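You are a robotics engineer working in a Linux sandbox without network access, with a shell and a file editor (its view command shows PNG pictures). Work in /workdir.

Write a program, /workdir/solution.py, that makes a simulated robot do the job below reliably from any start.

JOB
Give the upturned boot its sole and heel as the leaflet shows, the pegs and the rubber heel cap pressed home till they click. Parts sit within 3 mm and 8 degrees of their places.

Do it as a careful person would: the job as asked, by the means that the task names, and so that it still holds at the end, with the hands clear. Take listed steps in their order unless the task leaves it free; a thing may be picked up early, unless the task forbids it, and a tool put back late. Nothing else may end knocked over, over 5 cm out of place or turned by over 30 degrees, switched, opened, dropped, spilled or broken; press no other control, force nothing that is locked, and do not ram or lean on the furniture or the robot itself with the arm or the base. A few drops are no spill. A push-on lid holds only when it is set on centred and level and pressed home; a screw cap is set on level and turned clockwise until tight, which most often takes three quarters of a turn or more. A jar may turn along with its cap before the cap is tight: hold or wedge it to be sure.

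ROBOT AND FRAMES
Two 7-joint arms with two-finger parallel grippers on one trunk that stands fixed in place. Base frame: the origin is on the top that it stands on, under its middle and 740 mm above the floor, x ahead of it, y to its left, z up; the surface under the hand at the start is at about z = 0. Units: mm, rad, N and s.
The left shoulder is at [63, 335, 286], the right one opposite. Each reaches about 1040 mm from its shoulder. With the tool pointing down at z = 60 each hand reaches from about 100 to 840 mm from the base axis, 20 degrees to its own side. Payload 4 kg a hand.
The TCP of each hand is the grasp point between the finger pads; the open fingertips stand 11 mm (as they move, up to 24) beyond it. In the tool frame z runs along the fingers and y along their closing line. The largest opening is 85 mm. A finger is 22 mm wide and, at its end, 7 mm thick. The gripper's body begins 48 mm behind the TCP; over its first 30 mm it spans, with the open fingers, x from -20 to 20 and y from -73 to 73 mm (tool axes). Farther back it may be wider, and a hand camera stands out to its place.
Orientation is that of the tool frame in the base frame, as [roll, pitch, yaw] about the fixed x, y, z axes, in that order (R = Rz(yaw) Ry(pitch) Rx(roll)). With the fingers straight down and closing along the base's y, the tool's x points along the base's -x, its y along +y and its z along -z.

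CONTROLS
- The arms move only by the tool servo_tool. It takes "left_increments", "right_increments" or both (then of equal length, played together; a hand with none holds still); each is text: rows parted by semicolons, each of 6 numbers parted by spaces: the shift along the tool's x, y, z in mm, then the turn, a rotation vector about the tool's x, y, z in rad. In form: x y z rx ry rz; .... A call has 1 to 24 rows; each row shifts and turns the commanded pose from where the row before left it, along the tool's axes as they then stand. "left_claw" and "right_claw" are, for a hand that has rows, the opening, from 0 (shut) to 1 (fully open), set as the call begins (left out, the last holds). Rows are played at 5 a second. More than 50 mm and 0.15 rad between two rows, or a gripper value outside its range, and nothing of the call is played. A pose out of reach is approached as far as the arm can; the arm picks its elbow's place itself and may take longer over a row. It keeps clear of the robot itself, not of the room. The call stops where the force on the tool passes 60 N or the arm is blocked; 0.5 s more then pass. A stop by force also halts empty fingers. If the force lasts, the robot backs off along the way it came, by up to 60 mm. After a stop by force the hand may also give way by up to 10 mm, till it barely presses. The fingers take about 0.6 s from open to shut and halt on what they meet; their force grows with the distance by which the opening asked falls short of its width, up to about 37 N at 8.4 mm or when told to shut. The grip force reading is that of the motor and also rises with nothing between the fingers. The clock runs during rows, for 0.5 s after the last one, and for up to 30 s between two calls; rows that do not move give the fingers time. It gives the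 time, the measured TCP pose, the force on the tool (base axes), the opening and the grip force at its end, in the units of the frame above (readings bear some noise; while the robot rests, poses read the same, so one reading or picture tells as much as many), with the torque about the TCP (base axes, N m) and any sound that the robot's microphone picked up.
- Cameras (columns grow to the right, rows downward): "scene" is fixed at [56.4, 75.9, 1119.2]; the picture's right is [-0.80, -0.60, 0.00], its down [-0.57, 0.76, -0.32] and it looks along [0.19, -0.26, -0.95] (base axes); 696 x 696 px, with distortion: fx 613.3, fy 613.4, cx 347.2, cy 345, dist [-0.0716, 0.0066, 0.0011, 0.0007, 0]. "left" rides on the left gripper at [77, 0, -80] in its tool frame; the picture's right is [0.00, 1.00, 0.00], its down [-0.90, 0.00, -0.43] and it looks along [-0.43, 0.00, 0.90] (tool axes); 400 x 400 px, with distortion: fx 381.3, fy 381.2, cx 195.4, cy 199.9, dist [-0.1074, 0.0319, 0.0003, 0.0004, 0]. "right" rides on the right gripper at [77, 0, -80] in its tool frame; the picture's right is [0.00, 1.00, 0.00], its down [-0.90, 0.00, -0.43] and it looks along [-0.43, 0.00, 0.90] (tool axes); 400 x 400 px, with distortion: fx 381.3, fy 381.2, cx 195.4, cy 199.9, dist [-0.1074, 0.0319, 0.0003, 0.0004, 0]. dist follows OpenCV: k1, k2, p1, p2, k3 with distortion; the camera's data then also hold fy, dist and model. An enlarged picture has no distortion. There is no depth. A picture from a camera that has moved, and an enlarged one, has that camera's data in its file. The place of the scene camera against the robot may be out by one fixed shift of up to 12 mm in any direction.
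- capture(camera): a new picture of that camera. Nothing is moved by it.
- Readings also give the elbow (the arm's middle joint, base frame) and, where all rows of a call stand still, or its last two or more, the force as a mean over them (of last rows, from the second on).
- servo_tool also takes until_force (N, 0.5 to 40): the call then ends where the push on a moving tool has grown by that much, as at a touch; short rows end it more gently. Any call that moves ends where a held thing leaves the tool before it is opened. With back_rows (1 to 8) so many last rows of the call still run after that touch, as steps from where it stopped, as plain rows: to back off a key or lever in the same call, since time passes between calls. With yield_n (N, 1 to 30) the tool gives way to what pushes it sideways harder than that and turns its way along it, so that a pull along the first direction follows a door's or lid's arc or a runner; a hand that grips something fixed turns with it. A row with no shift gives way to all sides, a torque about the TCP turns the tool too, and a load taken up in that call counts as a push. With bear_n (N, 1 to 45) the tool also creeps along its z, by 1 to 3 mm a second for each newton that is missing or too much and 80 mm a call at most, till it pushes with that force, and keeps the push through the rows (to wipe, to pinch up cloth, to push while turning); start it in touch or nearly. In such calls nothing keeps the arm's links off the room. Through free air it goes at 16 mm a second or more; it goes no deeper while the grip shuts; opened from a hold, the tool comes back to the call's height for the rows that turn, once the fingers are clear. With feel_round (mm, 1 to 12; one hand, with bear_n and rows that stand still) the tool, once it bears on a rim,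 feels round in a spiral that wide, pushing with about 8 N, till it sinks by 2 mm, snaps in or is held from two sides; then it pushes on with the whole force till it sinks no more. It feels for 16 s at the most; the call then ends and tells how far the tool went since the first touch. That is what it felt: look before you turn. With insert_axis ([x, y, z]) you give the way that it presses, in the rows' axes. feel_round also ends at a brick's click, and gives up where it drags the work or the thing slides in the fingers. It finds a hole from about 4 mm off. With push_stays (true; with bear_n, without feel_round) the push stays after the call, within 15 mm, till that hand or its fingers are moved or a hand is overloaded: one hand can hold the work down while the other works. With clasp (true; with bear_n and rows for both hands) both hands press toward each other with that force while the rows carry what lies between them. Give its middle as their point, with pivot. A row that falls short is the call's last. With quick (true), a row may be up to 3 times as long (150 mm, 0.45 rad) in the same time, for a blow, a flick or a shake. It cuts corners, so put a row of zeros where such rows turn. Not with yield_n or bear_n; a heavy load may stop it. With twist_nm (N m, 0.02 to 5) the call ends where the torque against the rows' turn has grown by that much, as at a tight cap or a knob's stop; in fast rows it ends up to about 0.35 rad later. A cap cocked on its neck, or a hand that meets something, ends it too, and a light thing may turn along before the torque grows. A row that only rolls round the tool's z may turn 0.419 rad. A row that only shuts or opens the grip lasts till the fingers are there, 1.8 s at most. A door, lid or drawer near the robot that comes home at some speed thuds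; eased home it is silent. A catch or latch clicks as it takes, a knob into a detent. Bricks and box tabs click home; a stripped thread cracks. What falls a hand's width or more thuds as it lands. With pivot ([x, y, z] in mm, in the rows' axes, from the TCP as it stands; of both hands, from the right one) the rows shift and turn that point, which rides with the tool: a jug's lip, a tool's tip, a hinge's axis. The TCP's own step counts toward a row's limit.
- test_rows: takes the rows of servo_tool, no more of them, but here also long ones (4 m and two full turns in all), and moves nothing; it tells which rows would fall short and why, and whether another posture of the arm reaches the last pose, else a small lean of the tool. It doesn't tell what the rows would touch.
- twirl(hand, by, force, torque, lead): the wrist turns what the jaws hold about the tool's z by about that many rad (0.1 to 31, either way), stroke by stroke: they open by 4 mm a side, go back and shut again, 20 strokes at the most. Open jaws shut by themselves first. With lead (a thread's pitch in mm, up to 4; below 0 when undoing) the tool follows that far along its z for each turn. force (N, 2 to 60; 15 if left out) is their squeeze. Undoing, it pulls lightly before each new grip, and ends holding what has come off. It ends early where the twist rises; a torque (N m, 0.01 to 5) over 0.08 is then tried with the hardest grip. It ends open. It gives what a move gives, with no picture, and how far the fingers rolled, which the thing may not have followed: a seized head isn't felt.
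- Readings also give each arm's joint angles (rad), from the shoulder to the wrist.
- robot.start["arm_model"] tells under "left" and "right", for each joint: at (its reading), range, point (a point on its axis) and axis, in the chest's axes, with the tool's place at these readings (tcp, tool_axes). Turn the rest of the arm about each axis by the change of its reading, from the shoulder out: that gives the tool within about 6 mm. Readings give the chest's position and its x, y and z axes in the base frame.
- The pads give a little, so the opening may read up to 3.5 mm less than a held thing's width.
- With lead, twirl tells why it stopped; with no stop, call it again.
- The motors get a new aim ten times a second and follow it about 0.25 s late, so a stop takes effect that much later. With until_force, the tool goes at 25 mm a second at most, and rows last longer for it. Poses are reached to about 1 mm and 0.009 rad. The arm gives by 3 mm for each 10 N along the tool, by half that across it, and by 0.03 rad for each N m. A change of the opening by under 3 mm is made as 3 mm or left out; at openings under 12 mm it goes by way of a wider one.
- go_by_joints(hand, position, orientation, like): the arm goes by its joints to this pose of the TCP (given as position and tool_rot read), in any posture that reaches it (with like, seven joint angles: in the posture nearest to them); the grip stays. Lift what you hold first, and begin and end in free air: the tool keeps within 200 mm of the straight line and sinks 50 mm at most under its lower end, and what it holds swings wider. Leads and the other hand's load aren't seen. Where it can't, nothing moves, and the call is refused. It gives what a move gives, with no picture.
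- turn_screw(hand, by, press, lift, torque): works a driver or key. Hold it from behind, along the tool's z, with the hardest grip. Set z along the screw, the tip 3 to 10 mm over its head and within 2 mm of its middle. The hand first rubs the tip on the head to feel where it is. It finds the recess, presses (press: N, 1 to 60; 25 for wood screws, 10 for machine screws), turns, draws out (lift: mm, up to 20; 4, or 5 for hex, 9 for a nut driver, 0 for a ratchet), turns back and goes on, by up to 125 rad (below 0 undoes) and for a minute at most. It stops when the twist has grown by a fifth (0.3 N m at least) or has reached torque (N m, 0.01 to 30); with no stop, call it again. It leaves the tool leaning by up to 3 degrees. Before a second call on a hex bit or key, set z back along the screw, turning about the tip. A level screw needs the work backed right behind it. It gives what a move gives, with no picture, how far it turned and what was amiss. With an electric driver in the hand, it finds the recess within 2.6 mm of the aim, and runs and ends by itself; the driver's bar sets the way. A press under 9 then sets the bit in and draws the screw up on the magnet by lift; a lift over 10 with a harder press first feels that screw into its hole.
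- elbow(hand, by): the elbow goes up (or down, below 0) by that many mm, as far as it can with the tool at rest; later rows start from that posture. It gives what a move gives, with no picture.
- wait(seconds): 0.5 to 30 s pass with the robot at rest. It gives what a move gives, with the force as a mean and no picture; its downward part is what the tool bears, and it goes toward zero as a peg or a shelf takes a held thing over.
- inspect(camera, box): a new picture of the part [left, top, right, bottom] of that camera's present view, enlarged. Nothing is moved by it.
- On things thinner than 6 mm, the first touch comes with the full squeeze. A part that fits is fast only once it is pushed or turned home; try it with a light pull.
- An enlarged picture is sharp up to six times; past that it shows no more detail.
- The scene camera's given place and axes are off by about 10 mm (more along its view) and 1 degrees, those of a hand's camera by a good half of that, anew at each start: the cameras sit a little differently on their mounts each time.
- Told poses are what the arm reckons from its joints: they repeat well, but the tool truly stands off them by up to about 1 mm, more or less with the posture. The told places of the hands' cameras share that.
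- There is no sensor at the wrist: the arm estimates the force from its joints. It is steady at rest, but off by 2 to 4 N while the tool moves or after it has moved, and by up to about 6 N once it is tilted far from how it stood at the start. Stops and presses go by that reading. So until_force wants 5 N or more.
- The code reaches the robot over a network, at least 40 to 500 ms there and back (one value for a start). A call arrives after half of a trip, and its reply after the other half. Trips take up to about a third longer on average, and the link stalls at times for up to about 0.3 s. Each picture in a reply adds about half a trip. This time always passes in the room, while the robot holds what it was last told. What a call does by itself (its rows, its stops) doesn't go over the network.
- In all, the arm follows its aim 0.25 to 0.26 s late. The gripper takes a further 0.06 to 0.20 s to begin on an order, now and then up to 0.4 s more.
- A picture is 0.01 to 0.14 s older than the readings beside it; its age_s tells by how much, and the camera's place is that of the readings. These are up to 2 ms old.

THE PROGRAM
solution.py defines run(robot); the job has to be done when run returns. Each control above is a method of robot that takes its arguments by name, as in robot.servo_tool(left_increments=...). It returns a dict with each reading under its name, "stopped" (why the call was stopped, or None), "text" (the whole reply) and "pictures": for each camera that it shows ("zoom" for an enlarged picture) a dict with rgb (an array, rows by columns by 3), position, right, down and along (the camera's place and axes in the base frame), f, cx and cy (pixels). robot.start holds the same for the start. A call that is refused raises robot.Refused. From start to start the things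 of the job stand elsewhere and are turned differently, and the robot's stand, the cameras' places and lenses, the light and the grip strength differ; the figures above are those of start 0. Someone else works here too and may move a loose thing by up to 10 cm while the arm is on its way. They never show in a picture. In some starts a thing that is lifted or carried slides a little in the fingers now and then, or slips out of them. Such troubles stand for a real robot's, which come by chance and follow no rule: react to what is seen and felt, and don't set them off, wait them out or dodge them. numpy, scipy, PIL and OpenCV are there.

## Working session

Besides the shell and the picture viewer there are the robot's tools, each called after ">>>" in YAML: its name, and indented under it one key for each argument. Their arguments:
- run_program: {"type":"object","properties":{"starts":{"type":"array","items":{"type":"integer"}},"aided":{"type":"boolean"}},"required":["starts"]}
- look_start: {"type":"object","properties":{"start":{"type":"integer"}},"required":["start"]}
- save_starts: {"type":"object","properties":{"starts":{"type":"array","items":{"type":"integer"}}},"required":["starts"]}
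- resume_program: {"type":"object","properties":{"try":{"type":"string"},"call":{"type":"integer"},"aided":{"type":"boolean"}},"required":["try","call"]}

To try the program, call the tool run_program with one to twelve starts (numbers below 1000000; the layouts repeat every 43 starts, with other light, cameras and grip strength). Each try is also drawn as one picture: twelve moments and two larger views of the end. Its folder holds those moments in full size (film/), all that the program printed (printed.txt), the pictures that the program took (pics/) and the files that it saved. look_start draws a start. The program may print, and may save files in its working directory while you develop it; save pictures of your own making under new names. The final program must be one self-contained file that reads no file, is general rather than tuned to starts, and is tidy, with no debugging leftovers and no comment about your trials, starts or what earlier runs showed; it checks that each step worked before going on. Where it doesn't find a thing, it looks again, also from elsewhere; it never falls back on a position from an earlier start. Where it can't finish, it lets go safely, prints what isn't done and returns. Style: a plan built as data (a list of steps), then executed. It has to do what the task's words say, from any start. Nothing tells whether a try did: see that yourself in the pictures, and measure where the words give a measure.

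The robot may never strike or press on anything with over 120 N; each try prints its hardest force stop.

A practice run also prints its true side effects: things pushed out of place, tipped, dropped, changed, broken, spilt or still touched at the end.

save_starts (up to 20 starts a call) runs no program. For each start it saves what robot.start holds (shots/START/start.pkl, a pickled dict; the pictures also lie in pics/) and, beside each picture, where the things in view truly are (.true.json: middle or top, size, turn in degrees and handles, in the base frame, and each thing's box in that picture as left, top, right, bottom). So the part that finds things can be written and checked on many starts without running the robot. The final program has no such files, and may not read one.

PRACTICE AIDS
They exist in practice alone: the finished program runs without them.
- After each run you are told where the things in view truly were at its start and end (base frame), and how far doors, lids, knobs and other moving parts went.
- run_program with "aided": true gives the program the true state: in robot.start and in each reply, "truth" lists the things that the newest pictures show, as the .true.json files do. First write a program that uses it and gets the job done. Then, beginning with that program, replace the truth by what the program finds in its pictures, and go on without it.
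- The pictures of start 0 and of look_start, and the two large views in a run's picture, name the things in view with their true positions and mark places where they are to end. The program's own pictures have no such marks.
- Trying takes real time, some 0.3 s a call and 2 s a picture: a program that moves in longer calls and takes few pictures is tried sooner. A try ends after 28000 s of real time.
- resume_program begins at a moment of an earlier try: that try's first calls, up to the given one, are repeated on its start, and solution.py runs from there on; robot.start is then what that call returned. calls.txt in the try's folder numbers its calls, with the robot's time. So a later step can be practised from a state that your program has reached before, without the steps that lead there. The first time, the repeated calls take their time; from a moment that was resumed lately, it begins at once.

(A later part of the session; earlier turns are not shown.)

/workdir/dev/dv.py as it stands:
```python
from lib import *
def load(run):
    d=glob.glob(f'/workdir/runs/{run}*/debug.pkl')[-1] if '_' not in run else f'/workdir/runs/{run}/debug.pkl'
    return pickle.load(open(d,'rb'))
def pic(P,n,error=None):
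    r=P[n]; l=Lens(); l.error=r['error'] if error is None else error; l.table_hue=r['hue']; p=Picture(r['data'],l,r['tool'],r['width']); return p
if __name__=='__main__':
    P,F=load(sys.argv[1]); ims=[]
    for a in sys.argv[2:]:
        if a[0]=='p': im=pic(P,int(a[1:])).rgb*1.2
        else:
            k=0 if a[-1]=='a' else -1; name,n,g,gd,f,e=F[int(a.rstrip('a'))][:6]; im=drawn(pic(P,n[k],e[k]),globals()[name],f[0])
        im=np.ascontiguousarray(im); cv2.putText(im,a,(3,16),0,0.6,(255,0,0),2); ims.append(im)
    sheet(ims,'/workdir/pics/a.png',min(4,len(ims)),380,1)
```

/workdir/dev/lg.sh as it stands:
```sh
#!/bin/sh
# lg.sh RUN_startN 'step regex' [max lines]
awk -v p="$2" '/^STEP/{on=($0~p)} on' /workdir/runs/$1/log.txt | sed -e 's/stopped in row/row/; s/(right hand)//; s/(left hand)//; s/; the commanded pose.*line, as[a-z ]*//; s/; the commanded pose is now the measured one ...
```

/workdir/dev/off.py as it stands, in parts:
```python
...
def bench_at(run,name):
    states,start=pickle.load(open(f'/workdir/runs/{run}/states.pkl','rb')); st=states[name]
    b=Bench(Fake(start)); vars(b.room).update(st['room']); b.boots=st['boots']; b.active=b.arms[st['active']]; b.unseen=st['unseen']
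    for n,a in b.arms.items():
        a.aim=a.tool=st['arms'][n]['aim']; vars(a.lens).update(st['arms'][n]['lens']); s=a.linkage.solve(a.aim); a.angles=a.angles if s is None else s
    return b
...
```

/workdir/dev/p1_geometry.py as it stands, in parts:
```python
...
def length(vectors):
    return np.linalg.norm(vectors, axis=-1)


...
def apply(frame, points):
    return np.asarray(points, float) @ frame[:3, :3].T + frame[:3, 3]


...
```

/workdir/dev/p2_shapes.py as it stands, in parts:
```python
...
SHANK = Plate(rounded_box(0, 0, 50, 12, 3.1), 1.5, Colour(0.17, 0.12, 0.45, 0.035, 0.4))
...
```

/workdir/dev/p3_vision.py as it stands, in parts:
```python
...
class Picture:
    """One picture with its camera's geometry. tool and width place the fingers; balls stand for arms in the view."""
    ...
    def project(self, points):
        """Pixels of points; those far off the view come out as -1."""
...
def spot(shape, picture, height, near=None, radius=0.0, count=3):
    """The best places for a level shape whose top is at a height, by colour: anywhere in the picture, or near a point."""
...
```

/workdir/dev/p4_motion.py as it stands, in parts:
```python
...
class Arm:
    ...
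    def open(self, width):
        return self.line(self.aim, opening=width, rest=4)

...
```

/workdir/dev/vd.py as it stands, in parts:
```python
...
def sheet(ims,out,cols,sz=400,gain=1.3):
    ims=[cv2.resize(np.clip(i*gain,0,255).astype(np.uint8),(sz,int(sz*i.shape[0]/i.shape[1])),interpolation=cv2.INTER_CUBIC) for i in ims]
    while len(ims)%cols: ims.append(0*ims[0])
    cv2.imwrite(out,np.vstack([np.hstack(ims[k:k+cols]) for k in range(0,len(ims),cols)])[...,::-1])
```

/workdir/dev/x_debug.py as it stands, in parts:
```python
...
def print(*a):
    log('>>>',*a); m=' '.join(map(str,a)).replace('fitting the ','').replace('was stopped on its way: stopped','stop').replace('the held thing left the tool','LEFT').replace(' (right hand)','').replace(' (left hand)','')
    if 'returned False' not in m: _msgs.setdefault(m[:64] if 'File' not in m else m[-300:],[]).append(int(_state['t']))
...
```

```bash
cd /workdir; cat dev/p1_*.py | sed -n 1,101p; cat dev/off.py dev/t.py; ls runs | tail -30
```

```text
"""Gives the upturned boot its pegs, shank, filler, soles, heel lifts and heel cap.

The hands' cameras find each part by its colour and outline and measure its pose by its edges. Each part is measured
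where it lies, again in the fingers, and once more on the boot. Lengths are in mm, poses are 4 x 4 matrices.
"""
from collections import namedtuple
from itertools import product

import cv2
import numpy as np
from scipy.interpolate import CubicSpline
from scipy.linalg import block_diag
from scipy.ndimage import gaussian_filter1d
from scipy.optimize import least_squares
from scipy.spatial.transform import Rotation


# ---------------------------------------------------------------------------------------------------------- geometry

UP = np.array([0.0, 0.0, 1.0])
DEGREE = np.pi / 180


def first(choice):
    return choice[0]


def length(vectors):
    return np.linalg.norm(vectors, axis=-1)


def unit(vectors):
    return np.asarray(vectors, float) / np.maximum(length(vectors), 1e-9)[..., None]


def turn(vector):
    """The rotation matrix of a rotation vector."""
    return cv2.Rodrigues(np.asarray(vector, float))[0]


def pose(rotation=np.eye(3), position=(0, 0, 0)):
    matrix = np.eye(4)
    matrix[:3, :3], matrix[:3, 3] = rotation, position
    return matrix


def move(x=0.0, y=0.0, z=0.0, roll=0.0, pitch=0.0, yaw=0.0):
    return pose(turn([0, 0, yaw]) @ turn([0, pitch, 0]) @ turn([roll, 0, 0]), (x, y, z))


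def nudge(step):
    """The pose of a shift and a rotation vector."""
    return pose(turn(step[3:]), step[:3])


def inverse(frame):
    return pose(frame[:3, :3].T, -frame[:3, :3].T @ frame[:3, 3])


def apply(frame, points):
    return np.asarray(points, float) @ frame[:3, :3].T + frame[:3, 3]


def gap(start, end):
    """The shift and the rotation vector that lead from one pose to another, in the axes of the first."""
    between = inverse(start) @ end
    return np.r_[between[:3, 3], Rotation.from_matrix(between[:3, :3]).as_rotvec()]


def raised(frame, height):
    return move(z=height) @ frame


def backed(tool, distance):
    return tool @ move(z=-distance)


def heading(frame):
    return np.arctan2(frame[1, 0], frame[0, 0])


def roll_pitch_yaw(frame):
    rest = turn(-heading(frame) * UP) @ frame[:3, :3]
    return np.array([np.arctan2(-rest[1, 2], rest[1, 1]), np.arctan2(-rest[2, 0], rest[0, 0]), heading(frame)])


def downward(yaw=0.0, pitch=0.0):
    """A tool that points down with its camera's side toward yaw; a positive pitch swings the fingers to that side."""
    return move(yaw=yaw, roll=np.pi) @ move(pitch=pitch)


def box_distance(points, low, high):
    """Signed distance of points from a box."""
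    beyond = np.maximum(np.subtract(low, points), np.subtract(points, high))
    return length(np.maximum(beyond, 0)) + np.minimum(beyond.max(-1), 0)


def rod_distance(points, start, end):
    """Distance of points from a straight piece of line."""
    axis, offset = np.subtract(end, start), points - np.asarray(start, float)
    return length(offset - np.clip(offset @ axis / (axis @ axis), 0, 1)[..., None] * axis)
from dv import *
class Fake:
    class Refused(Exception): pass
    def __init__(s,start): s.start=start
def bench_at(run,name):
    states,start=pickle.load(open(f'/workdir/runs/{run}/states.pkl','rb')); st=states[name]
    b=Bench(Fake(start)); vars(b.room).update(st['room']); b.boots=st['boots']; b.active=b.arms[st['active']]; b.unseen=st['unseen']
    for n,a in b.arms.items():
        a.aim=a.tool=st['arms'][n]['aim']; vars(a.lens).update(st['arms'][n]['lens']); s=a.linkage.solve(a.aim); a.angles=a.angles if s is None else s
    return b
def put(a,tool,width=None):
    a.aim=a.tool=tool; a.angles=a.linkage.solve(tool); a.width=width or a.width
from off import *
states,start=pickle.load(open('/workdir/runs/041_start22/states.pkl','rb')); st=states['steel shank']
b=bench_at('041_start22','steel shank'); ims=[]
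for data,n,tool,width,clear in st['overviews']:
    p=Picture(data,b.arms[n].lens,tool,width); p.clear=np.float32(clear)
    print(n,tool[:3,3].round(),[(round(h.score,2),apply(h.pose,SHANK.middle).round()) for h in spot(SHANK,p,18.5)], p.project(np.array([315,-86,19.])))
    ims.append(np.ascontiguousarray(p.rgb*1.2))
sheet(ims[:4],'/workdir/pics/a.png',4,380,1)
032_start11
033_start11
034_start11
035_start11
036_start17
037_start17
038_start1
038_start10
038_start11
038_start14
038_start15
038_start3
038_start6
038_start8
039_start14
040_start6
041_start13
041_start18
041_start20
041_start22
041_start24
041_start25
041_start26
041_start27
041_start36
041_start37
041_start5
041_start7
042_start37
043_start5
```

```bash
cd /workdir && for r in 041_start27 041_start18 041_start36 041_start13 041_start24 041_start7 041_start20; do echo "== $r"; dev/lg.sh $r 'cap' 200 190 | awk '/ grip /{on=1} on' | grep -v "^ fit.*p\[.*,.*\]" | tail -n +7 | head -16; done
```

```text
== 041_start27
 r line t726 #332 [ 288.7 -349.7 85.9] err [-0.16 -0.32 -0.08 -0.09 0.11 0.03] w44.9 F[-1. 1. 0.] 
 fit98 CAP p[96] (289.32 -336.50 60.78 | -0.47 -0.70 -91.68) sup 0.83 moved [-0.65 -0.38 -0.59 -0.33 -0.89 0.55]
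 r travel t732 #335 [266.4 62.7 214.4] err [ 0.12 0. 0.1 0.34 -0.17 0.1 ] w44.9 F[-0. 0. -0.] 
 fit99 CAP p[97] (266.51 76.25 188.89 | -0.02 -0.13 -89.86) sup 0.76 moved [-0.23 -0.45 -0.33 0.15 -0.45 0.39]
 fit100 CAP p[97] (263.14 75.96 185.43 | -3.16 0.75 -90.27) sup 0.92 moved [ 0.19 -3.54 -3.98 -2.99 0.44 -0.01]
 r line t734 #337 [268.8 63.1 201.6] err [-0.08 -0.24 -0.04 0.13 -0.12 0.16] w46.4 F[ 3. 0. -0.] {'until_force': 10.0} 
 r line t736 #338 [268.8 63.1 191.6] err [-0.18 -0.65 -2.64 0.24 -0.24 0.16] w46.9 F[ 1. -2. 4.] {'until_force': 8.0} 
 depth 4.3
 r line t740 #339 [268.8 63.1 171.4] err [ 1.17 -4.21 -21.2 0.92 0.51 0.04] w46.9 F[-1. -1. 2.] {'until_force': 28.0} row 14 : FORCE
 fit101 CAP p[98] (270.74 80.31 164.30 | -3.01 0.50 -91.06) sup 0.85 moved [ 0.06 0.07 1.11 -3.51 -0.39 -0.83]
 r line t742 #341 [268.8 63. 200.5] err [ 3.27 -3.98 0.61 0.7 0.27 0.16] w46.9 F[ 0. -0. -0.] {'until_force': 20.0} 
>>> fitting the rubber heel cap: the right hand did not get where it was sent
 fit102 CAP p[99] (272.75 80.10 173.55 | 0.88 1.10 -90.63) sup 0.96 moved [ 0.19 0.75 1.07 0.62 0.4 -0.34]
>>> rubber heel cap: set_down
 r travel t748 #345 [400. 60. 83.3] err [ 0.33 -0.3 0.73 -0.01 -0.03 -0.18] w46.9 F[ 0. -1. -2.] 
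 r line t752 #346 [400. 60. 23.3] err [-0.04 -0.2 -1.95 0.04 0.2 -0.29] w46.9 F[-0. 1. 4.] {'until_force': 7.0} 
== 041_start18
 r line t697 #337 [ 374. -372.1 84.7] err [-0.07 0.3 -0.5 -0.26 0.09 -0.12] w45.2 F[-0. 1. -0.] 
 fit123 CAP p[101] (373.67 -359.04 61.89 | 0.29 -0.28 -89.30) sup 0.86 moved [-0.18 -0.45 -0.57 0.38 -0.63 0.25]
 r travel t702 #339 [317.1 62.2 212.6] err [-0. -0.21 -0.03 0.01 0.24 -0.24] w45.2 F[0. 1. 0.] 
 fit124 CAP p[102] (316.86 75.60 188.73 | 0.18 -0.67 -89.64) sup 0.83 moved [ 0.2 -0.06 -0.48 -0.06 -0.68 0.07]
 r line t704 #341 [317.1 62.2 196. ] err [-0.05 0.18 -0.17 -0.04 -0.16 0.28] w46.8 F[-0. 1. 1.] {'until_force': 10.0} 
 r line t706 #342 [317.1 62.2 186. ] err [-0.17 -0.88 -3.65 -0.04 -0.04 0.27] w46.8 F[-2. 1. 8.] {'until_force': 8.0} 
 depth 3.3
 r line t710 #343 [317.1 62.2 165.8] err [ -0.36 -1.27 -19.14 -0.15 0.24 0.27] w46.8 F[0. 1. 1.] {'until_force': 28.0} row 14 : FORCE: snap
 r line t711 #344 [317.1 62.2 185. ] err [-0.64 0.09 0.1 -0.15 0.24 0.27] w55.6 F[1. 0. 1.] {'opening': 56.0} 
 r line t713 #345 [317.1 62.2 230. ] err [-0.35 -0.43 -0.49 -0.15 0.24 0.27] w55.6 F[0. 2. 0.] 
 r line t716 #346 [317.1 62.2 290. ] err [-0.25 -0.72 -0.29 -0.15 0.24 0.27] w55.6 F[-1. 1. 0.] {'until_force': 10.0} 
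>>> The sole and the heel are fitted.
== 041_start36
 r line t775 #393 [ 354.1 -337.1 84.5] err [-0.43 -0.07 -0.07 0.01 -0.16 -0.19] w44.8 F[ 0. 1. -1.] 
 fit121 CAP p[108] (355.12 -323.53 61.45 | -0.17 -0.23 -96.81) sup 0.81 moved [-0.77 -0.16 -0.64 -0.44 -0.31 0.09]
 r travel t778 #395 [317.5 112.5 212.6] err [ 0.24 -0.33 0.12 0.11 0.06 0.07] w44.8 F[-0. 1. -0.] 
 fit122 CAP p[109] (316.89 126.43 189.00 | -0.15 -0.26 -90.05) sup 0.83 moved [ 0.01 -0.7 -0.35 -0.21 -0.37 0.16]
 r line t780 #397 [318.1 112.4 196. ] err [-0.2 -0.13 0.06 -0.26 -0.15 -0.09] w46.8 F[-1. 1. -0.] {'until_force': 10.0} 
 r line t782 #398 [318.1 112.4 186. ] err [-0.48 -0.77 -3.53 -0.2 -0.27 -0.09] w46.8 F[-2. 2. 6.] {'until_force': 8.0} 
 depth 3.5
 r line t785 #399 [318.1 112.4 165.8] err [ -0.97 -1.18 -20.83 0.03 0.13 -0.09] w46.8 F[-0. 1. 0.] {'until_force': 28.0} row 14 : FORCE: snap
 r line t787 #400 [318.1 112.4 186.6] err [-0.2 0.07 -0.4 0.03 0.13 -0.09] w55.6 F[-1. 1. 0.] {'opening': 56.0} 
 r line t788 #401 [318.1 112.4 231.6] err [-0.1 0.27 -0.4 0.09 0.08 -0.09] w55.6 F[0. 0. 1.] 
 r line t791 #402 [318.1 112.4 291.6] err [-0.5 -0.33 -0.2 -0.03 0.13 -0.09] w55.6 F[-1. 1. 1.] {'until_force': 10.0} 
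>>> The sole and the heel are fitted.
== 041_start13
 r line t620 #344 [ 312.2 -389.9 84.6] err [ 0.23 0.61 -0.8 0.17 -0.04 0.14] w44.9 F[-0. 0. -1.] 
 fit98 CAP p[100] (310.71 -377.24 61.83 | -0.33 -0.19 -85.85) sup 0.82 moved [-0.92 -0.75 -0.65 -0.2 -0.4 -0. ]
 r travel t625 #346 [267.8 62.9 213.1] err [-0.72 -0.69 -0.41 -0.07 0.06 -0.44] w44.9 F[1. 1. 0.] 
 fit99 CAP p[101] (266.47 76.87 189.29 | 0.12 -0.66 -89.40) sup 0.81 moved [ 0.06 0.17 -0.54 0.06 -0.59 -0.05]
 r line t626 #348 [267.7 62.8 196.6] err [-0.17 -0.29 0.42 -0.15 0.07 0.12] w46.9 F[2. 1. 2.] {'until_force': 10.0} 
 r line t628 #349 [267.7 62.8 186.6] err [-0.26 -0.56 -3.28 -0.09 0.01 0.12] w46.9 F[0. 1. 8.] {'until_force': 8.0} 
 depth 3.7
 r line t631 #350 [267.7 62.8 166.4] err [ -0.43 -1.24 -22.17 -0.15 0.07 0.12] w46.9 F[1. 0. 1.] {'until_force': 28.0} row 12 : FORCE: snap
 r line t633 #351 [267.7 62.8 188.6] err [ 0.53 0.2 -0.3 -0.15 0.07 0.12] w55.8 F[1. 1. 1.] {'opening': 56.0} 
 r line t634 #352 [267.7 62.8 233.6] err [-0.17 0.31 0.19 -0.15 0.07 0.12] w55.8 F[ 0. 2. -0.] 
 r line t637 #353 [267.7 62.8 293.6] err [-0.37 -0.12 -1. -0.15 0.07 0.24] w55.8 F[ 1. 0. -0.] {'until_force': 10.0} 
>>> The sole and the heel are fitted.
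== 041_start24
 r line t629 #320 [ 275.7 -260.6 85.8] err [-0.45 0.07 -0.47 0. -0.21 -0.13] w45.3 F[ 1. 0. -0.] 
 fit124 CAP p[94] (273.01 -247.73 61.76 | 0.19 -0.02 -79.04) sup 0.84 moved [-0.23 -0.38 -0.03 0.07 -0.31 0.14]
 r travel t635 #323 [216.9 112.2 213.8] err [-0.16 -0.54 0.33 0.07 0.19 -0.43] w45.3 F[ 0. -0. -0.] 
 fit125 CAP p[95] (216.39 125.89 188.60 | 0.20 -0.38 -89.31) sup 0.84 moved [ 0.01 -0.27 -0.28 0.01 -0.52 0.25]
 r line t637 #325 [217.2 112. 197.1] err [ 0.01 0. -0.03 -0.39 0.2 -0.08] w46.8 F[-1. -0. -0.] {'until_force': 10.0} 
 r line t639 #326 [217.2 112. 187.1] err [-1.33 -0.85 -4.04 -0.05 -0.25 -0.07] w46.8 F[-2. -0. 1.] {'until_force': 8.0} row 7 : FORCE
 depth 2.8
 r line t643 #327 [217.2 112. 166.9] err [ -0.32 -1.73 -10.21 0.5 -0.14 -0.19] w48.3 F[-1. -1. 17.] {'until_force': 28.0} heard: snap
 r line t645 #328 [217.2 112. 166.9] err [ -0.09 -1.63 -10.05 0.41 0.03 -0.08] w57.6 F[-0. 0. 0.] {'opening': 57.3} 
 r line t646 #329 [217.2 112. 211.9] err [ 0.63 -0.2 0.06 -0.04 0.09 -0.02] w57.6 F[-0. 0. -0.] 
 r line t650 #330 [217.2 112. 271.9] err [ 0.61 -0.01 -0.64 -0.03 -0.02 0.04] w57.6 F[ 0. 0. -0.] {'until_force': 10.0} 
>>> The sole and the heel are fitted.
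== 041_start7
 r line t1008 #387 [ 395.3 -183.7 84.2] err [ 0.21 0.31 -0.05 -0.02 0.05 -0.27] w45.2 F[ 1. 2. -3.] 
 fit94 CAP p[100] (384.70 -175.37 61.06 | -0.28 -0.33 -41.69) sup 0.83 moved [-1.39 -1.3 -0.44 -0.23 -0.44 0.05]
 r travel t1015 #390 [ 74.9 92. 212.2] err [-0.38 -0.4 0.56 0.08 0.12 -0.38] w45.2 F[0. 1. 0.] 
 fit95 CAP p[101] (63.74 100.76 188.47 | -0.15 -0.16 -45.03) sup 0.88 moved [ 0.21 -0.45 -0.02 -0.27 -0.24 -0.31]
 r line t1018 #392 [ 75.1 92.4 195.2] err [ 0.02 -0.04 -0.01 -0.16 -0.27 -0.07] w46.8 F[ 1. 1. -1.] {'until_force': 10.0} 
 r line t1020 #393 [ 75.1 92.4 185.2] err [-0.99 -1.16 -4.31 -0.16 -0.27 -0.07] w46.8 F[ 1. -2. 1.] {'until_force': 8.0} row 7 : FORCE
 depth 2.7
 r line t1024 #394 [ 75.1 92.4 165. ] err [ -0.75 -1.42 -21.31 -0.27 -0.27 -0.07] w46.8 F[-1. -1. -1.] {'until_force': 28.0} row 13 : FORCE: snap
 r line t1025 #395 [ 75.1 92.4 186.3] err [ 0.03 -0.19 -1. -0.27 -0.27 -0.07] w55.6 F[ 1. 0. -1.] {'opening': 56.0} 
 r line t1027 #396 [ 75.1 92.4 231.3] err [ 0.32 -0.48 -1.79 -0.04 0.08 -0.07] w56.0 F[0. 2. 0.] 
 r line t1030 #397 [ 75.1 92.4 291.3] err [-0.46 -0.13 -1.7 -0.04 -0.04 -0.07] w56.0 F[ 1. -0. -3.] {'until_force': 10.0} 
>>> The sole and the heel are fitted.
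== 041_start20
 r line t647 #314 [ 347.2 -336.4 84.1] err [-0.28 0.05 -0.33 -0.11 -0.12 0.06] w45.2 F[-0. -0. -1.] 
 fit110 CAP p[98] (349.06 -323.67 61.10 | -0.74 0.05 -101.77) sup 0.83 moved [ 0.21 -0.39 -0.49 -0.63 -0.27 -0.2 ]
 r travel t651 #316 [317.2 113. 212.8] err [ 0.19 -0.53 0.46 -0.12 0. 0.01] w45.2 F[-1. 2. -2.] 
 fit111 CAP p[99] (318.72 126.19 187.98 | -1.29 -0.33 -89.82) sup 0.87 moved [ 0.12 1.69 -0.93 -1.3 -0.21 0.21]
 r line t653 #318 [315.1 113. 196.7] err [ 0.1 0.03 -0.35 -0.04 -0.09 -0.2 ] w46.7 F[ 0. -0. -1.] {'until_force': 10.0} 
 r line t656 #319 [315.1 113. 186.7] err [-1.01 -0.49 -3.38 -0.04 -0.32 -0.2 ] w46.7 F[-4. -2. 3.] {'until_force': 8.0} row 7 : FORCE
 depth 3.7
 r line t660 #320 [315.1 113. 166.5] err [ 0.31 -0.5 -19.95 -0.04 -0.09 -0.09] w46.7 F[-0. -0. 3.] {'until_force': 28.0} row 16 : FORCE
 fit112 CAP p[100] (314.89 125.97 164.29 | -1.42 0.24 -89.82) sup 0.94 moved [ 0.26 -1.58 2.05 -1.33 0.28 0.12]
 r line t661 #322 [317.7 113.4 194.6] err [ 0.19 -0.13 1.31 0.12 0.13 0.03] w46.7 F[ 1. -0. -3.] {'until_force': 20.0} 
 r line t664 #323 [317.7 113.4 184.6] err [ 0.66 -0.64 -3.57 0.12 0.07 0.03] w46.7 F[-0. -0. -1.] {'until_force': 8.0} row 7 : FORCE
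 depth 3.4
>>> rubber heel cap: probe [1.4 0. ]
 r line t667 #324 [317.7 113.4 164.4] err [ 2.08 -1.47 -22.32 0.01 0.36 -0.02] w46.7 F[-0. 1. 2.] {'until_force': 28.0} row 15 : FORCE
 fit113 CAP p[101] (319.17 127.18 165.96 | -3.30 0.18 -89.87) sup 0.85 moved [ 0.12 0.21 1.28 -3.66 0.18 0.13]
 r line t669 #326 [313.8 113.5 193.3] err [ 0.14 0.73 1.18 0.11 0.14 -0.02] w46.7 F[-1. 1. 0.] {'until_force': 20.0} 
```

```bash
cd /workdir && dev/lg.sh 041_start5 'outsole' 200 200 | awk '/taken by its middle/{on=1} on' | grep -v "sup 0.[0-5]" | head -60
```

```text
>>> fitting the rubber outsole: it yields, and has to be taken by its middle
 l line t372 #194 [185.2 59.1 60.3] err [-0.5 0.09 -0.36 -0.01 -0.09 -0.11] w59.5 F[ 0. 0. -2.] {'until_force': 15.0} 
 l travel t374 #195 [187. 71.9 205.2] err [-0.42 -0.34 -0.61 -0.09 0.23 0.05] w59.5 F[-2. -0. -0.] 
 l line t376 #196 [187. 71.9 205.2] err [-0.42 -0.34 -0.41 -0.09 0.11 0.05] w85.0 F[-2. -0. -0.] {'opening': 85.0} 
 fit61 OUTSOLE p[64] (186.68 44.72 3.17 | -0.20 3.09 106.10) sup 0.86 moved [ 0.91 -1.79 -1.57 -0.14 3.1 -1.9 ]
 fit63 OUTSOLE p[64] (186.67 44.73 3.09 | -0.21 3.07 106.10) sup 0.86 moved [ 0.4 -1.78 -1.82 -0.44 20.26 -1.86]
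 fit65 OUTSOLE p[64] (186.89 44.20 5.74 | 3.58 11.71 107.11) sup 0.75 moved [ 3.78 -1.16 -10.39 3.8 -5.5 -0.69]
 fit67 None p[64] (186.63 44.86 2.42 | 0.28 0.30 106.29) sup 0.61 moved [ 1.09 -1.26 -12.27 0.28 0.3 -1.72]
 fit73 OUTSOLE p[65] (186.42 45.00 1.18 | -0.54 2.49 106.07) sup 0.94 moved [ 0.33 0.21 -1.13 -0.34 -0.61 -0.03]
 grip right (103.86 0.67 24.77 | 180.00 -0.45 0.00) pitch 0 cost 2.4 side 1 cpu 0.2
 l travel t381 #199 [329.9 330.2 330. ] err [ 0.2 -0.3 -0.4 -0.09 0.23 0.23] w85.0 F[-0. -2. -0.] 
 r travel t386 #200 [155.7 146.9 66.4] err [ 0.22 -0.35 0.78 -0.24 -0.08 -0.04] w50.8 F[-0. -1. 0.] 
 r line t388 #201 [155.7 146.9 66.4] err [-0.08 -0.52 -0.11 -0.24 -0.08 -0.04] w73.8 F[ 0. 0. -0.] {'opening': 73.7} 
 fit74 OUTSOLE p[65, 66] (186.89 45.19 1.02 | -0.10 2.47 106.06) sup 0.90 moved [ 0.05 -0.61 -0.13 0.44 -0.02 -0.02]
 r line t389 #203 [156.9 146.5 45.3] err [-0.18 0.53 0.19 0.06 -0.22 -0.06] w73.8 F[-0. -1. 1.] {'until_force': 15.0} 
 r line t392 #204 [157.2 145.7 21.3] err [ 0.6 0.05 0.78 0.06 -0.22 -0.06] w73.8 F[-1. 0. 1.] {'until_force': 8.0} 
 r line t393 #205 [157.2 145.7 21.3] err [ 1.14 0.03 -1.84 0.06 0.01 -0.06] w41.3 F[-2. -0. 2.] {'opening': 37.7} 
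 r line t395 #206 [157.2 145.7 66.3] err [-0.59 -0.19 0.52 0.06 -0.16 -0.06] w41.3 F[-1. -0. -0.] 
 fit75 None p[67] (185.41 42.46 43.53 | 0.07 2.39 105.11) sup 0.98 moved [-0.37 0.61 -0.18 0.21 -0.25 -0.95]
 r travel t405 #209 [ 317.6 -179.4 216. ] err [-0.21 0.05 0.36 0.06 0.08 0.02] w41.3 F[ 0. 1. -1.] 
 fit76 None p[68] (317.17 -73.87 187.52 | 0.04 -0.54 -90.10) sup 0.98 moved [-0.03 -0.02 -0.61 -0.02 -0.46 0. ]
 r line t406 #211 [ 317.6 -179.6 200.4] err [ 0.03 0.07 0.16 0.09 0.14 -0.1 ] w41.3 F[-0. 0. -0.] {'until_force': 8.0} 
 r line t408 #212 [ 317.6 -179.6 197.2] err [ 0.23 0.37 -0.14 0.09 0.14 -0.1 ] w41.3 F[-1. -0. 1.] {'until_force': 8.0} 
 r line t409 #213 [ 317.6 -179.6 197.2] err [ 0.23 0.27 -0.04 0.09 0.14 -0.1 ] w84.7 F[-0. 0. 2.] {'opening': 85.0} 
 r line t413 #214 [ 317.6 -179.6 174.8] err [-0.36 -0.14 0.17 0.09 0.14 -0.1 ] w84.7 F[-1. -0. 0.] {'until_force': 8.0} 
 r line t415 #215 [ 317.6 -179.6 174.8] err [ 0.3 2.08 -1.23 -0.37 0.14 -0.27] w64.0 F[-4. -2. 4.] {'opening': 62.7} 
 r line t417 #216 [ 317.6 -179.6 174.8] err [ 0.48 2.58 -1.93 -0.65 0.14 -0.27] w73.8 F[ 0. -0. -1.] {'opening': 73.7} 
 r line t418 #217 [ 317.6 -179.6 219.8] err [-0.07 0.17 -0.84 0.22 -0.15 -0.27] w73.8 F[-1. 1. -2.] 
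>>> rubber outsole: attempt returned False
 r travel t421 #219 [ 301.9 -145.6 352.7] err [-0.29 0.11 -0.38 0.08 -0. 0.03] w73.8 F[ 1. -1. -2.] 
 r line t422 #220 [ 301.9 -145.6 352.7] err [-0.19 0.15 -0.24 0.06 -0. 0.08] w85.0 F[ 1. -1. -1.] {'opening': 85.0} 
 fit78 OUTSOLE p[70] (313.80 -72.93 160.07 | 25.58 1.85 -88.47) sup 0.79 moved [ 0.04 -1.25 9.94 25.55 2.16 1.09]
 fit82 OUTSOLE p[70] (314.99 -73.67 162.63 | 21.49 3.60 -88.93) sup 0.83 moved [ -2.12 0.07 10.15 21.19 -13.23 3.59]
 fit90 OUTSOLE p[71] (314.95 -73.74 162.79 | 21.41 3.59 -88.91) sup 0.84 moved [ 0.05 0.07 0.18 -0.08 -0.01 0.02]
 grip right (78.81 -0.53 23.38 | 180.00 9.77 180.00) pitch 0 cost 0.0 side 1 cpu 0.1
 r travel t429 #223 [ 291.2 -149.2 225.7] err [ 0.11 -0.12 0.4 -0.1 -0.15 0.09] w85.0 F[-1. -1. 1.] 
 r line t431 #224 [ 291.2 -149.2 225.7] err [ 0.11 -0.12 0.4 -0.09 -0.17 0.15] w70.0 F[-1. -1. 0.] {'opening': 70.0} 
 fit91 OUTSOLE p[71, 72] (315.65 -74.04 165.31 | 21.20 4.72 -89.17) sup 0.86 moved [ 0.34 0.71 0.77 -0.19 0.97 -0.65]
 r line t433 #226 [ 299.3 -152.4 206.5] err [-0.47 -0.63 -0.21 -0.1 -0.23 -0.1 ] w70.0 F[-1. -1. 0.] {'until_force': 15.0} 
 r line t435 #227 [ 307.9 -154.5 184.2] err [-0.02 -0.45 0.13 -0.1 -0.23 -0.1 ] w70.0 F[-1. 0. 1.] {'until_force': 8.0} 
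 r line t436 #228 [ 307.9 -154.5 184.2] err [-0.06 -0.36 -0.37 -0.1 -0.12 -0.06] w61.6 F[-1. -0. 2.] {'opening': 41.0} 
 r line t438 #229 [ 307.9 -154.5 229.2] err [-0.46 -0.35 -0.33 -0.1 -0.12 -0.06] w61.6 F[-0. -1. -1.] heard: pop, thud
 fit92 OUTSOLE p[73] (320.54 -75.66 200.02 | 21.31 -2.61 -92.09) sup 0.61 moved [-0.19 0.73 -0.43 0.16 -7.89 -0.06]
 fit93 OUTSOLE p[73] (322.13 -78.10 189.26 | 21.20 -8.08 -92.93) sup 1.00 moved [ 0.7 0.06 -3.64 -0.11 -13.29 1.12]
 r travel t441 #231 [ 317.4 -156.3 220.1] err [-0.39 0.36 0.05 -0.13 -0.19 0.28] w61.6 F[-0. -2. -1.] 
 fit94 OUTSOLE p[74] (318.02 -74.80 188.57 | -0.13 -0.09 -90.39) sup 0.99 moved [ 0.34 0.03 -0.49 -0.24 0.1 -0.02]
 r line t443 #233 [ 317.3 -155.9 204.6] err [-0.29 -0.03 0.25 0.11 -0.1 0.31] w61.6 F[-0. 1. -1.] {'until_force': 8.0} 
 r line t444 #234 [ 317.3 -155.9 201.4] err [ 0.03 0.26 0.07 -0.01 -0.1 0.31] w61.6 F[-0. -1. -1.] {'until_force': 8.0} 
 r line t446 #235 [ 317.3 -155.9 201.4] err [ 0.03 0.16 0.07 0.14 -0.1 -0.2 ] w85.0 F[-1. 0. 1.] {'opening': 85.0} 
 r line t449 #236 [ 317.3 -155.9 178.4] err [-0.08 -0.23 -0.04 0.14 -0.1 -0.2 ] w85.0 F[-1. -1. 0.] {'until_force': 8.0} 
 r line t451 #237 [ 317.3 -155.9 178.4] err [-0.08 -0.33 0.06 0.14 -0.1 -0.2 ] w61.6 F[-1. -1. 0.] {'opening': 59.0} 
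 r line t453 #238 [ 317.3 -155.9 178.4] err [-0.08 -0.33 0.06 0.14 -0.1 -0.2 ] w70.7 F[-1. -1. 0.] {'opening': 70.6} 
 r line t454 #239 [ 317.3 -155.9 223.4] err [-0.7 0.19 -1.18 0.02 -0.1 -0.2 ] w70.7 F[-1. 1. -2.] 
 fit95 OUTSOLE p[75] (317.48 -74.72 166.37 | 6.62 6.50 -89.03) sup 0.90 moved [ 1.52 0.45 10.55 6.56 6.55 0.67]
>>> rubber outsole: attempt returned False
 r travel t456 #241 [ 309.4 -169.1 352.7] err [ 0.09 0.05 -0.57 0.13 0.11 -0.11] w70.7 F[-0. -0. -1.] 
 r line t458 #242 [ 309.4 -169.1 352.7] err [ 0.51 -0.12 -0.31 0.09 0.11 -0.01] w85.0 F[-1. 1. -1.] {'opening': 85.0} 
 fit96 OUTSOLE p[76] (317.24 -74.62 166.54 | 8.71 6.52 -89.02) sup 0.92 moved [ 2.13 0.96 10.65 8.64 6.58 0.49]
 fit97 OUTSOLE p[77] (317.17 -74.72 166.89 | 8.75 6.63 -88.98) sup 0.94 moved [0.08 0.01 0.21 0.04 0.11 0.02]
 grip right (90.15 0.01 24.75 | 180.00 5.81 180.00) pitch 0 cost 1.1 side 1 cpu 0.1
```

```bash
cd /workdir && for r in 038_start1 038_start3 038_start6 038_start8 038_start11 038_start14 038_start15 041_start5 041_start27 041_start18 041_start36 041_start13 041_start24 041_start7 041_start20 041_start26; do echo "== $r"; dev/lg.sh $r 'outsole' 400 220 | grep -E "^ grip|opening|>>>" | grep -v "w85.0\|w84\." | sed -E 's/.*line t[0-9]+ #[0-9]+ .* (w[0-9.]+) .*opening.: ([0-9.]+).*/\1<\2/; s/ grip ([a-z])[a-z]* \(([0-9.-]+) .*pitch ([0-9-]+).*/[\1 x\2 p\3]/; s/>>> (fitting the )?rubber outsole: (.{10}).*/"\2"/' | tr '\n' ' ' | cut -c1-420; echo; done
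```

```text
== 038_start1
w85.2<85.0 [r x146.61 p45] w66.4<66.4 w39.6<37.4 w66.8<66.4 "it yields," w85.2<85.0 [r x67.48 p-10] w67.2<67.4 w40.4<38.4 "the right " "the right " >>> rubber outsole: set_down w67.6<67.4 "attempt re" w85.2<85.0 [r x66.66 p-20] w67.2<67.4 w40.8<38.4 w85.2<85.0 w57.6<56.4 w67.2<67.4 

== 038_start3
w85.3<85.0 [r x112.00 p0] "the right " w85.3<85.0 [r x25.66 p-32] w61.1<61.2 w32.8<32.2 w61.1<61.2 "the finger" w85.3<85.0 [r x112.00 p0] w74.1<73.8 w45.2<44.8 w73.6<73.8 "the finger" w85.3<85.0 [r x77.48 p-10] w70.5<70.0 w41.6<41.0 w69.9<70.0 "the finger" [r x22.82 p-20] w61.9<61.2 w33.5<32.2 w61.6<61.2 "it yields," w85.3<85.0 [r x77.48 p-10] w70.5<70.0 w40.8<41.0 w69.9<70.0 "the finger" w85.3<85.0 [r x90.15 p0] w72

== 038_start6

== 038_start8
[r x13.34 p-10] w58.7<59.0 w50.5<30.0 w59.1<59.2 

== 038_start11
w85.3<85.0 [l x78.81 p0] w70.6<70.0 w43.2<41.0 w70.9<70.0 "it yields," w85.3<85.0 [l x90.15 p0] w72.4<72.1 w45.4<43.1 w85.3<85.0 w63.7<61.1 w72.7<72.7 

== 038_start14
w85.1<85.0 [r x13.34 p10] w58.9<59.0 w32.4<30.0 w59.1<59.0 "it yields," w85.1<85.0 [r x90.15 p0] w72.0<72.1 w45.3<43.1 w85.1<85.0 w63.7<61.1 w73.1<72.7 

== 038_start15
[r x22.82 p-20] w60.8<61.2 w34.3<32.2 w61.9<61.2 "it yields," [l x83.86 p45] w70.5<70.0 w42.9<41.0 w85.3<85.0 w60.1<59.0 w69.9<70.0 

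== 041_start5
[l x14.00 p0] w59.1<59.0 w33.2<30.0 w59.5<59.0 "it yields," [r x103.86 p0] w73.8<73.7 w41.3<37.7 w64.0<62.7 w73.8<73.7 "attempt re" [r x78.81 p0] w70.0<70.0 w61.6<41.0 w61.6<59.0 w70.7<70.6 "attempt re" [r x90.15 p0] w72.4<72.1 w63.3<43.1 w63.3<61.1 w72.8<72.3 

== 041_start27
[l x24.00 p0] w62.0<61.2 w34.3<32.2 w61.6<61.2 "it yields," w85.1<85.0 [l x78.81 p0] w70.4<70.0 w42.9<41.0 w85.1<85.0 w61.6<59.0 w70.8<70.6 

== 041_start18
w85.1<85.0 [l x13.34 p-10] w59.2<59.0 w33.1<30.0 w59.6<59.0 "it yields," w85.1<85.0 [r x68.71 p0] w68.0<67.4 w38.9<38.4 w68.0<67.4 "the finger" [l x55.49 p-10] w65.2<64.6 w32.0<28.6 w85.1<85.0 w55.6<53.6 w65.2<64.6 

== 041_start36
w85.2<85.0 [r x13.34 p-10] w58.8<59.0 w32.0<30.0 w59.6<59.0 "it yields," [r x78.81 p0] w70.4<70.0 w41.2<41.0 w70.4<70.0 "the finger" [r x78.81 p0] w70.4<70.0 w41.2<41.0 w70.8<70.0 "the finger" [r x91.14 p10] w70.8<72.1 w43.2<43.1 w72.8<72.1 "the finger" [r x56.60 p0] w64.8<64.6 w32.0<28.6 w85.2<85.0 w53.6<53.6 w64.4<64.6 "attempt re" w85.2<85.0 [r x78.81 p0] w70.4<70.0 w43.2<41.0 w59.2<59.0 w70.0<70.0 

== 041_start13
[l x112.00 p0] w74.1<73.8 w45.6<44.8 w74.1<73.8 "the finger" w85.3<85.0 [l x78.81 p0] w70.0<70.0 w40.5<41.0 w69.7<70.0 "the finger" w85.3<85.0 [l x38.87 p-10] w63.2<62.7 w35.4<33.7 w63.2<62.7 "it yields," w85.3<85.0 [l x78.81 p0] w70.4<70.0 w41.5<41.0 w70.0<70.0 "the finger" w85.3<85.0 [l x78.81 p0] w70.4<70.0 w41.1<41.0 w70.4<70.0 "the finger" w85.3<85.0 [l x67.48 p-10] w67.3<67.4 w40.1<38.4 w58.5<56.4 w67.7<67.5 

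== 041_start24
w85.2<85.0 [l x78.81 p0] w70.5<70.0 w42.9<41.0 w69.9<70.0 "it yields," [r x78.81 p0] w70.5<70.0 w41.7<41.0 w69.9<70.0 "the finger" [r x78.81 p0] w69.9<70.0 w42.9<41.0 w85.2<85.0 w59.7<59.0 w70.5<70.0 

== 041_start7
[l x112.00 p0] w74.0<73.8 w46.8<44.8 w74.4<73.8 "it yields," w85.2<85.0 [l x90.15 p0] w72.4<72.1 w45.2<43.1 w85.2<85.0 w63.6<61.1 w72.8<72.6 

== 041_start20
w85.3<85.0 [l x14.00 p0] w59.2<59.0 w33.1<30.0 w59.7<59.0 "it yields," w85.3<85.0 [l x78.81 p0] w70.5<70.0 w43.5<41.0 w61.5<59.0 w71.3<70.5 

== 041_start26
w85.2<85.0 [l x112.00 p0] w74.4<73.8 w44.9<44.8 w74.4<73.8 "the finger" w85.2<85.0 [l x112.00 p0] w74.4<73.8 w45.1<44.8 w73.7<73.8 "the finger" w85.2<85.0 [l x76.55 p20] w70.3<70.0 w40.8<41.0 w70.3<70.0 "the finger" w85.2<85.0 [l x112.00 p0] w74.4<73.8 w45.1<44.8 w73.7<73.8 "the finger" w85.2<85.0 [l x112.00 p0] w74.4<73.8 w44.9<44.8 w74.4<73.8 "the finger" w85.2<85.0 [l x112.00 p0] w74.4<73.8 w44.4<44.8 w73.7<73.8 "
```

```bash
cd /workdir/dev && cat > t.py <<'EOF'
from off import *
import glob,os,json
ims=[]
for run in sorted(glob.glob('/workdir/runs/041_*')+glob.glob('/workdir/runs/038_*')):
    run=os.path.basename(run)
    if not os.path.exists(f'/workdir/runs/{run}/states.pkl'): continue
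    states,start=pickle.load(open(f'/workdir/runs/{run}/states.pkl','rb'))
    if 'steel shank' not in states: continue
    st=states['steel shank']; b=bench_at(run,'steel shank')
    n=int(run.split('start')[1])
    tr=json.load(open(glob.glob(f'/workdir/shots/{n}/pics/*scene.true.json')[0]))
    if run.endswith('038_start1'): print(str(tr)[:600])
    things=tr if isinstance(tr,list) else tr.get('things',tr)
    sh=[t for t in things if 'shank' in t['name']]
    if not sh: print(run,'no truth'); continue
    c=np.array(sh[0].get('middle',sh[0].get('top')),float)
    out=[]
    for data,nm,tool,width,clear in st['overviews']:
        p=Picture(data,b.arms[nm].lens,tool,width); p.clear=np.float32(clear)
        px=p.project(c)
        if px.min()<20 or px.max()>380 or p.clear[int(px[1]),int(px[0])]<0.9: continue
        hs=spot(SHANK,p,18.5); 
        d=[length(apply(h.pose,SHANK.middle)[:2]-c[:2]) for h in hs]
        out.append('%s/%s'%(max([round(h.score,2) for h,e in zip(hs,d) if e<25],default=0),max([round(h.score,2) for h,e in zip(hs,d) if e>=25],default=0)))
        crop=cv2.getRectSubPix(np.float32(data['rgb']),(70,70),tuple(map(float,px))); crop=cv2.resize(crop,(140,140))
        cv2.putText(crop,f'{n} {out[-1]}',(2,12),0,0.42,(255,0,0),1); ims.append(crop)
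    print(run,out)
sheet(ims[:48],'/workdir/pics/a.png',8,140,1)
EOF
python3 t.py
```

```text
{'time_s': 0.0, 'things': [{'name': 'leather midsole', 'centre': [169.0, 267.0, 5.0], 'size': [186.0, 65.0, 14.0], 'yaw': 91.0, 'tilt': 2, 'foot_top_z': [-5.0, 16.0], 'box': [225, 284, 286, 359]}, {'name': 'rubber outsole', 'centre': [159.0, 77.0, 12.0], 'size': [186.0, 65.0, 14.0], 'yaw': -169.0, 'tilt': 6, 'foot_top_z': [-6.0, 29.0], 'box': [250, 365, 345, 442]}, {'name': 'brown heel lift', 'centre': [436.0, -297.0, 19.0], 'size': [49.0, 51.0, 4.0], 'yaw': -91.0, 'tilt': 0, 'foot_top_z': [17.0, 22.0], 'box': [567, 498, 608, 539]}, {'name': 'cream heel lift', 'centre': [438.0, -128.0, 19.0], Traceback (most recent call last):
  File "/workdir/dev/t.py", line 20, in <module>
    px=p.project(c)
  File "/workdir/dev/p3_vision.py", line 68, in project
    local = apply(inverse(self.camera), points)
  File "/workdir/dev/p1_geometry.py", line 61, in apply
    return np.asarray(points, float) @ frame[:3, :3].T + frame[:3, 3]
           ~~~~~~~~~~~~~~~~~~~~~~~~~~^~~~~~~~~~~~~~~~~
ValueError: matmul: Input operand 0 does not have enough dimensions (has 0, gufunc core with signature (n?,k),(k,m?)->(n?,m?) requires 1)
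```

```bash
cd /workdir/dev && sed -i "s/sh\[0\].get('middle',sh\[0\].get('top'))/sh[0]['centre']/; /038_start1'): print/d" t.py && python3 t.py
```

```text
038_start1 ['0.44/0.3', '0.52/0.24', '0.57/0.17', '0.67/0']
038_start10 ['0.41/0.22', '0.3/0.23']
038_start11 ['0.44/0.42', '0.44/0.3']
038_start14 ['0.66/0.23', '0.46/0.15']
038_start15 ['0.56/0.24', '0.34/0.28', '0.6/0.2', '0.64/0.19']
038_start3 ['0.58/0.2']
038_start6 ['0.53/0.18', '0.49/0.19', '0.63/0.22', '0.64/0.23']
038_start8 ['0.65/0.18']
041_start13 ['0.63/0.21']
041_start18 ['0.61/0.19', '0.52/0.17', '0.56/0.17', '0.61/0.17', '0.63/0.23']
041_start20 ['0.45/0.24', '0.36/0']
041_start22 ['0.24/0.26', '0.29/0.38']
041_start24 ['0.39/0.36', '0.34/0.29', '0.42/0.16']
041_start26 ['0.58/0.28', '0.44/0.15']
041_start27 ['0.49/0.36']
041_start36 ['0.49/0.27']
041_start5 ['0.55/0.25']
041_start7 ['0.65/0.46', '0/0.34', '0.69/0.17']
```

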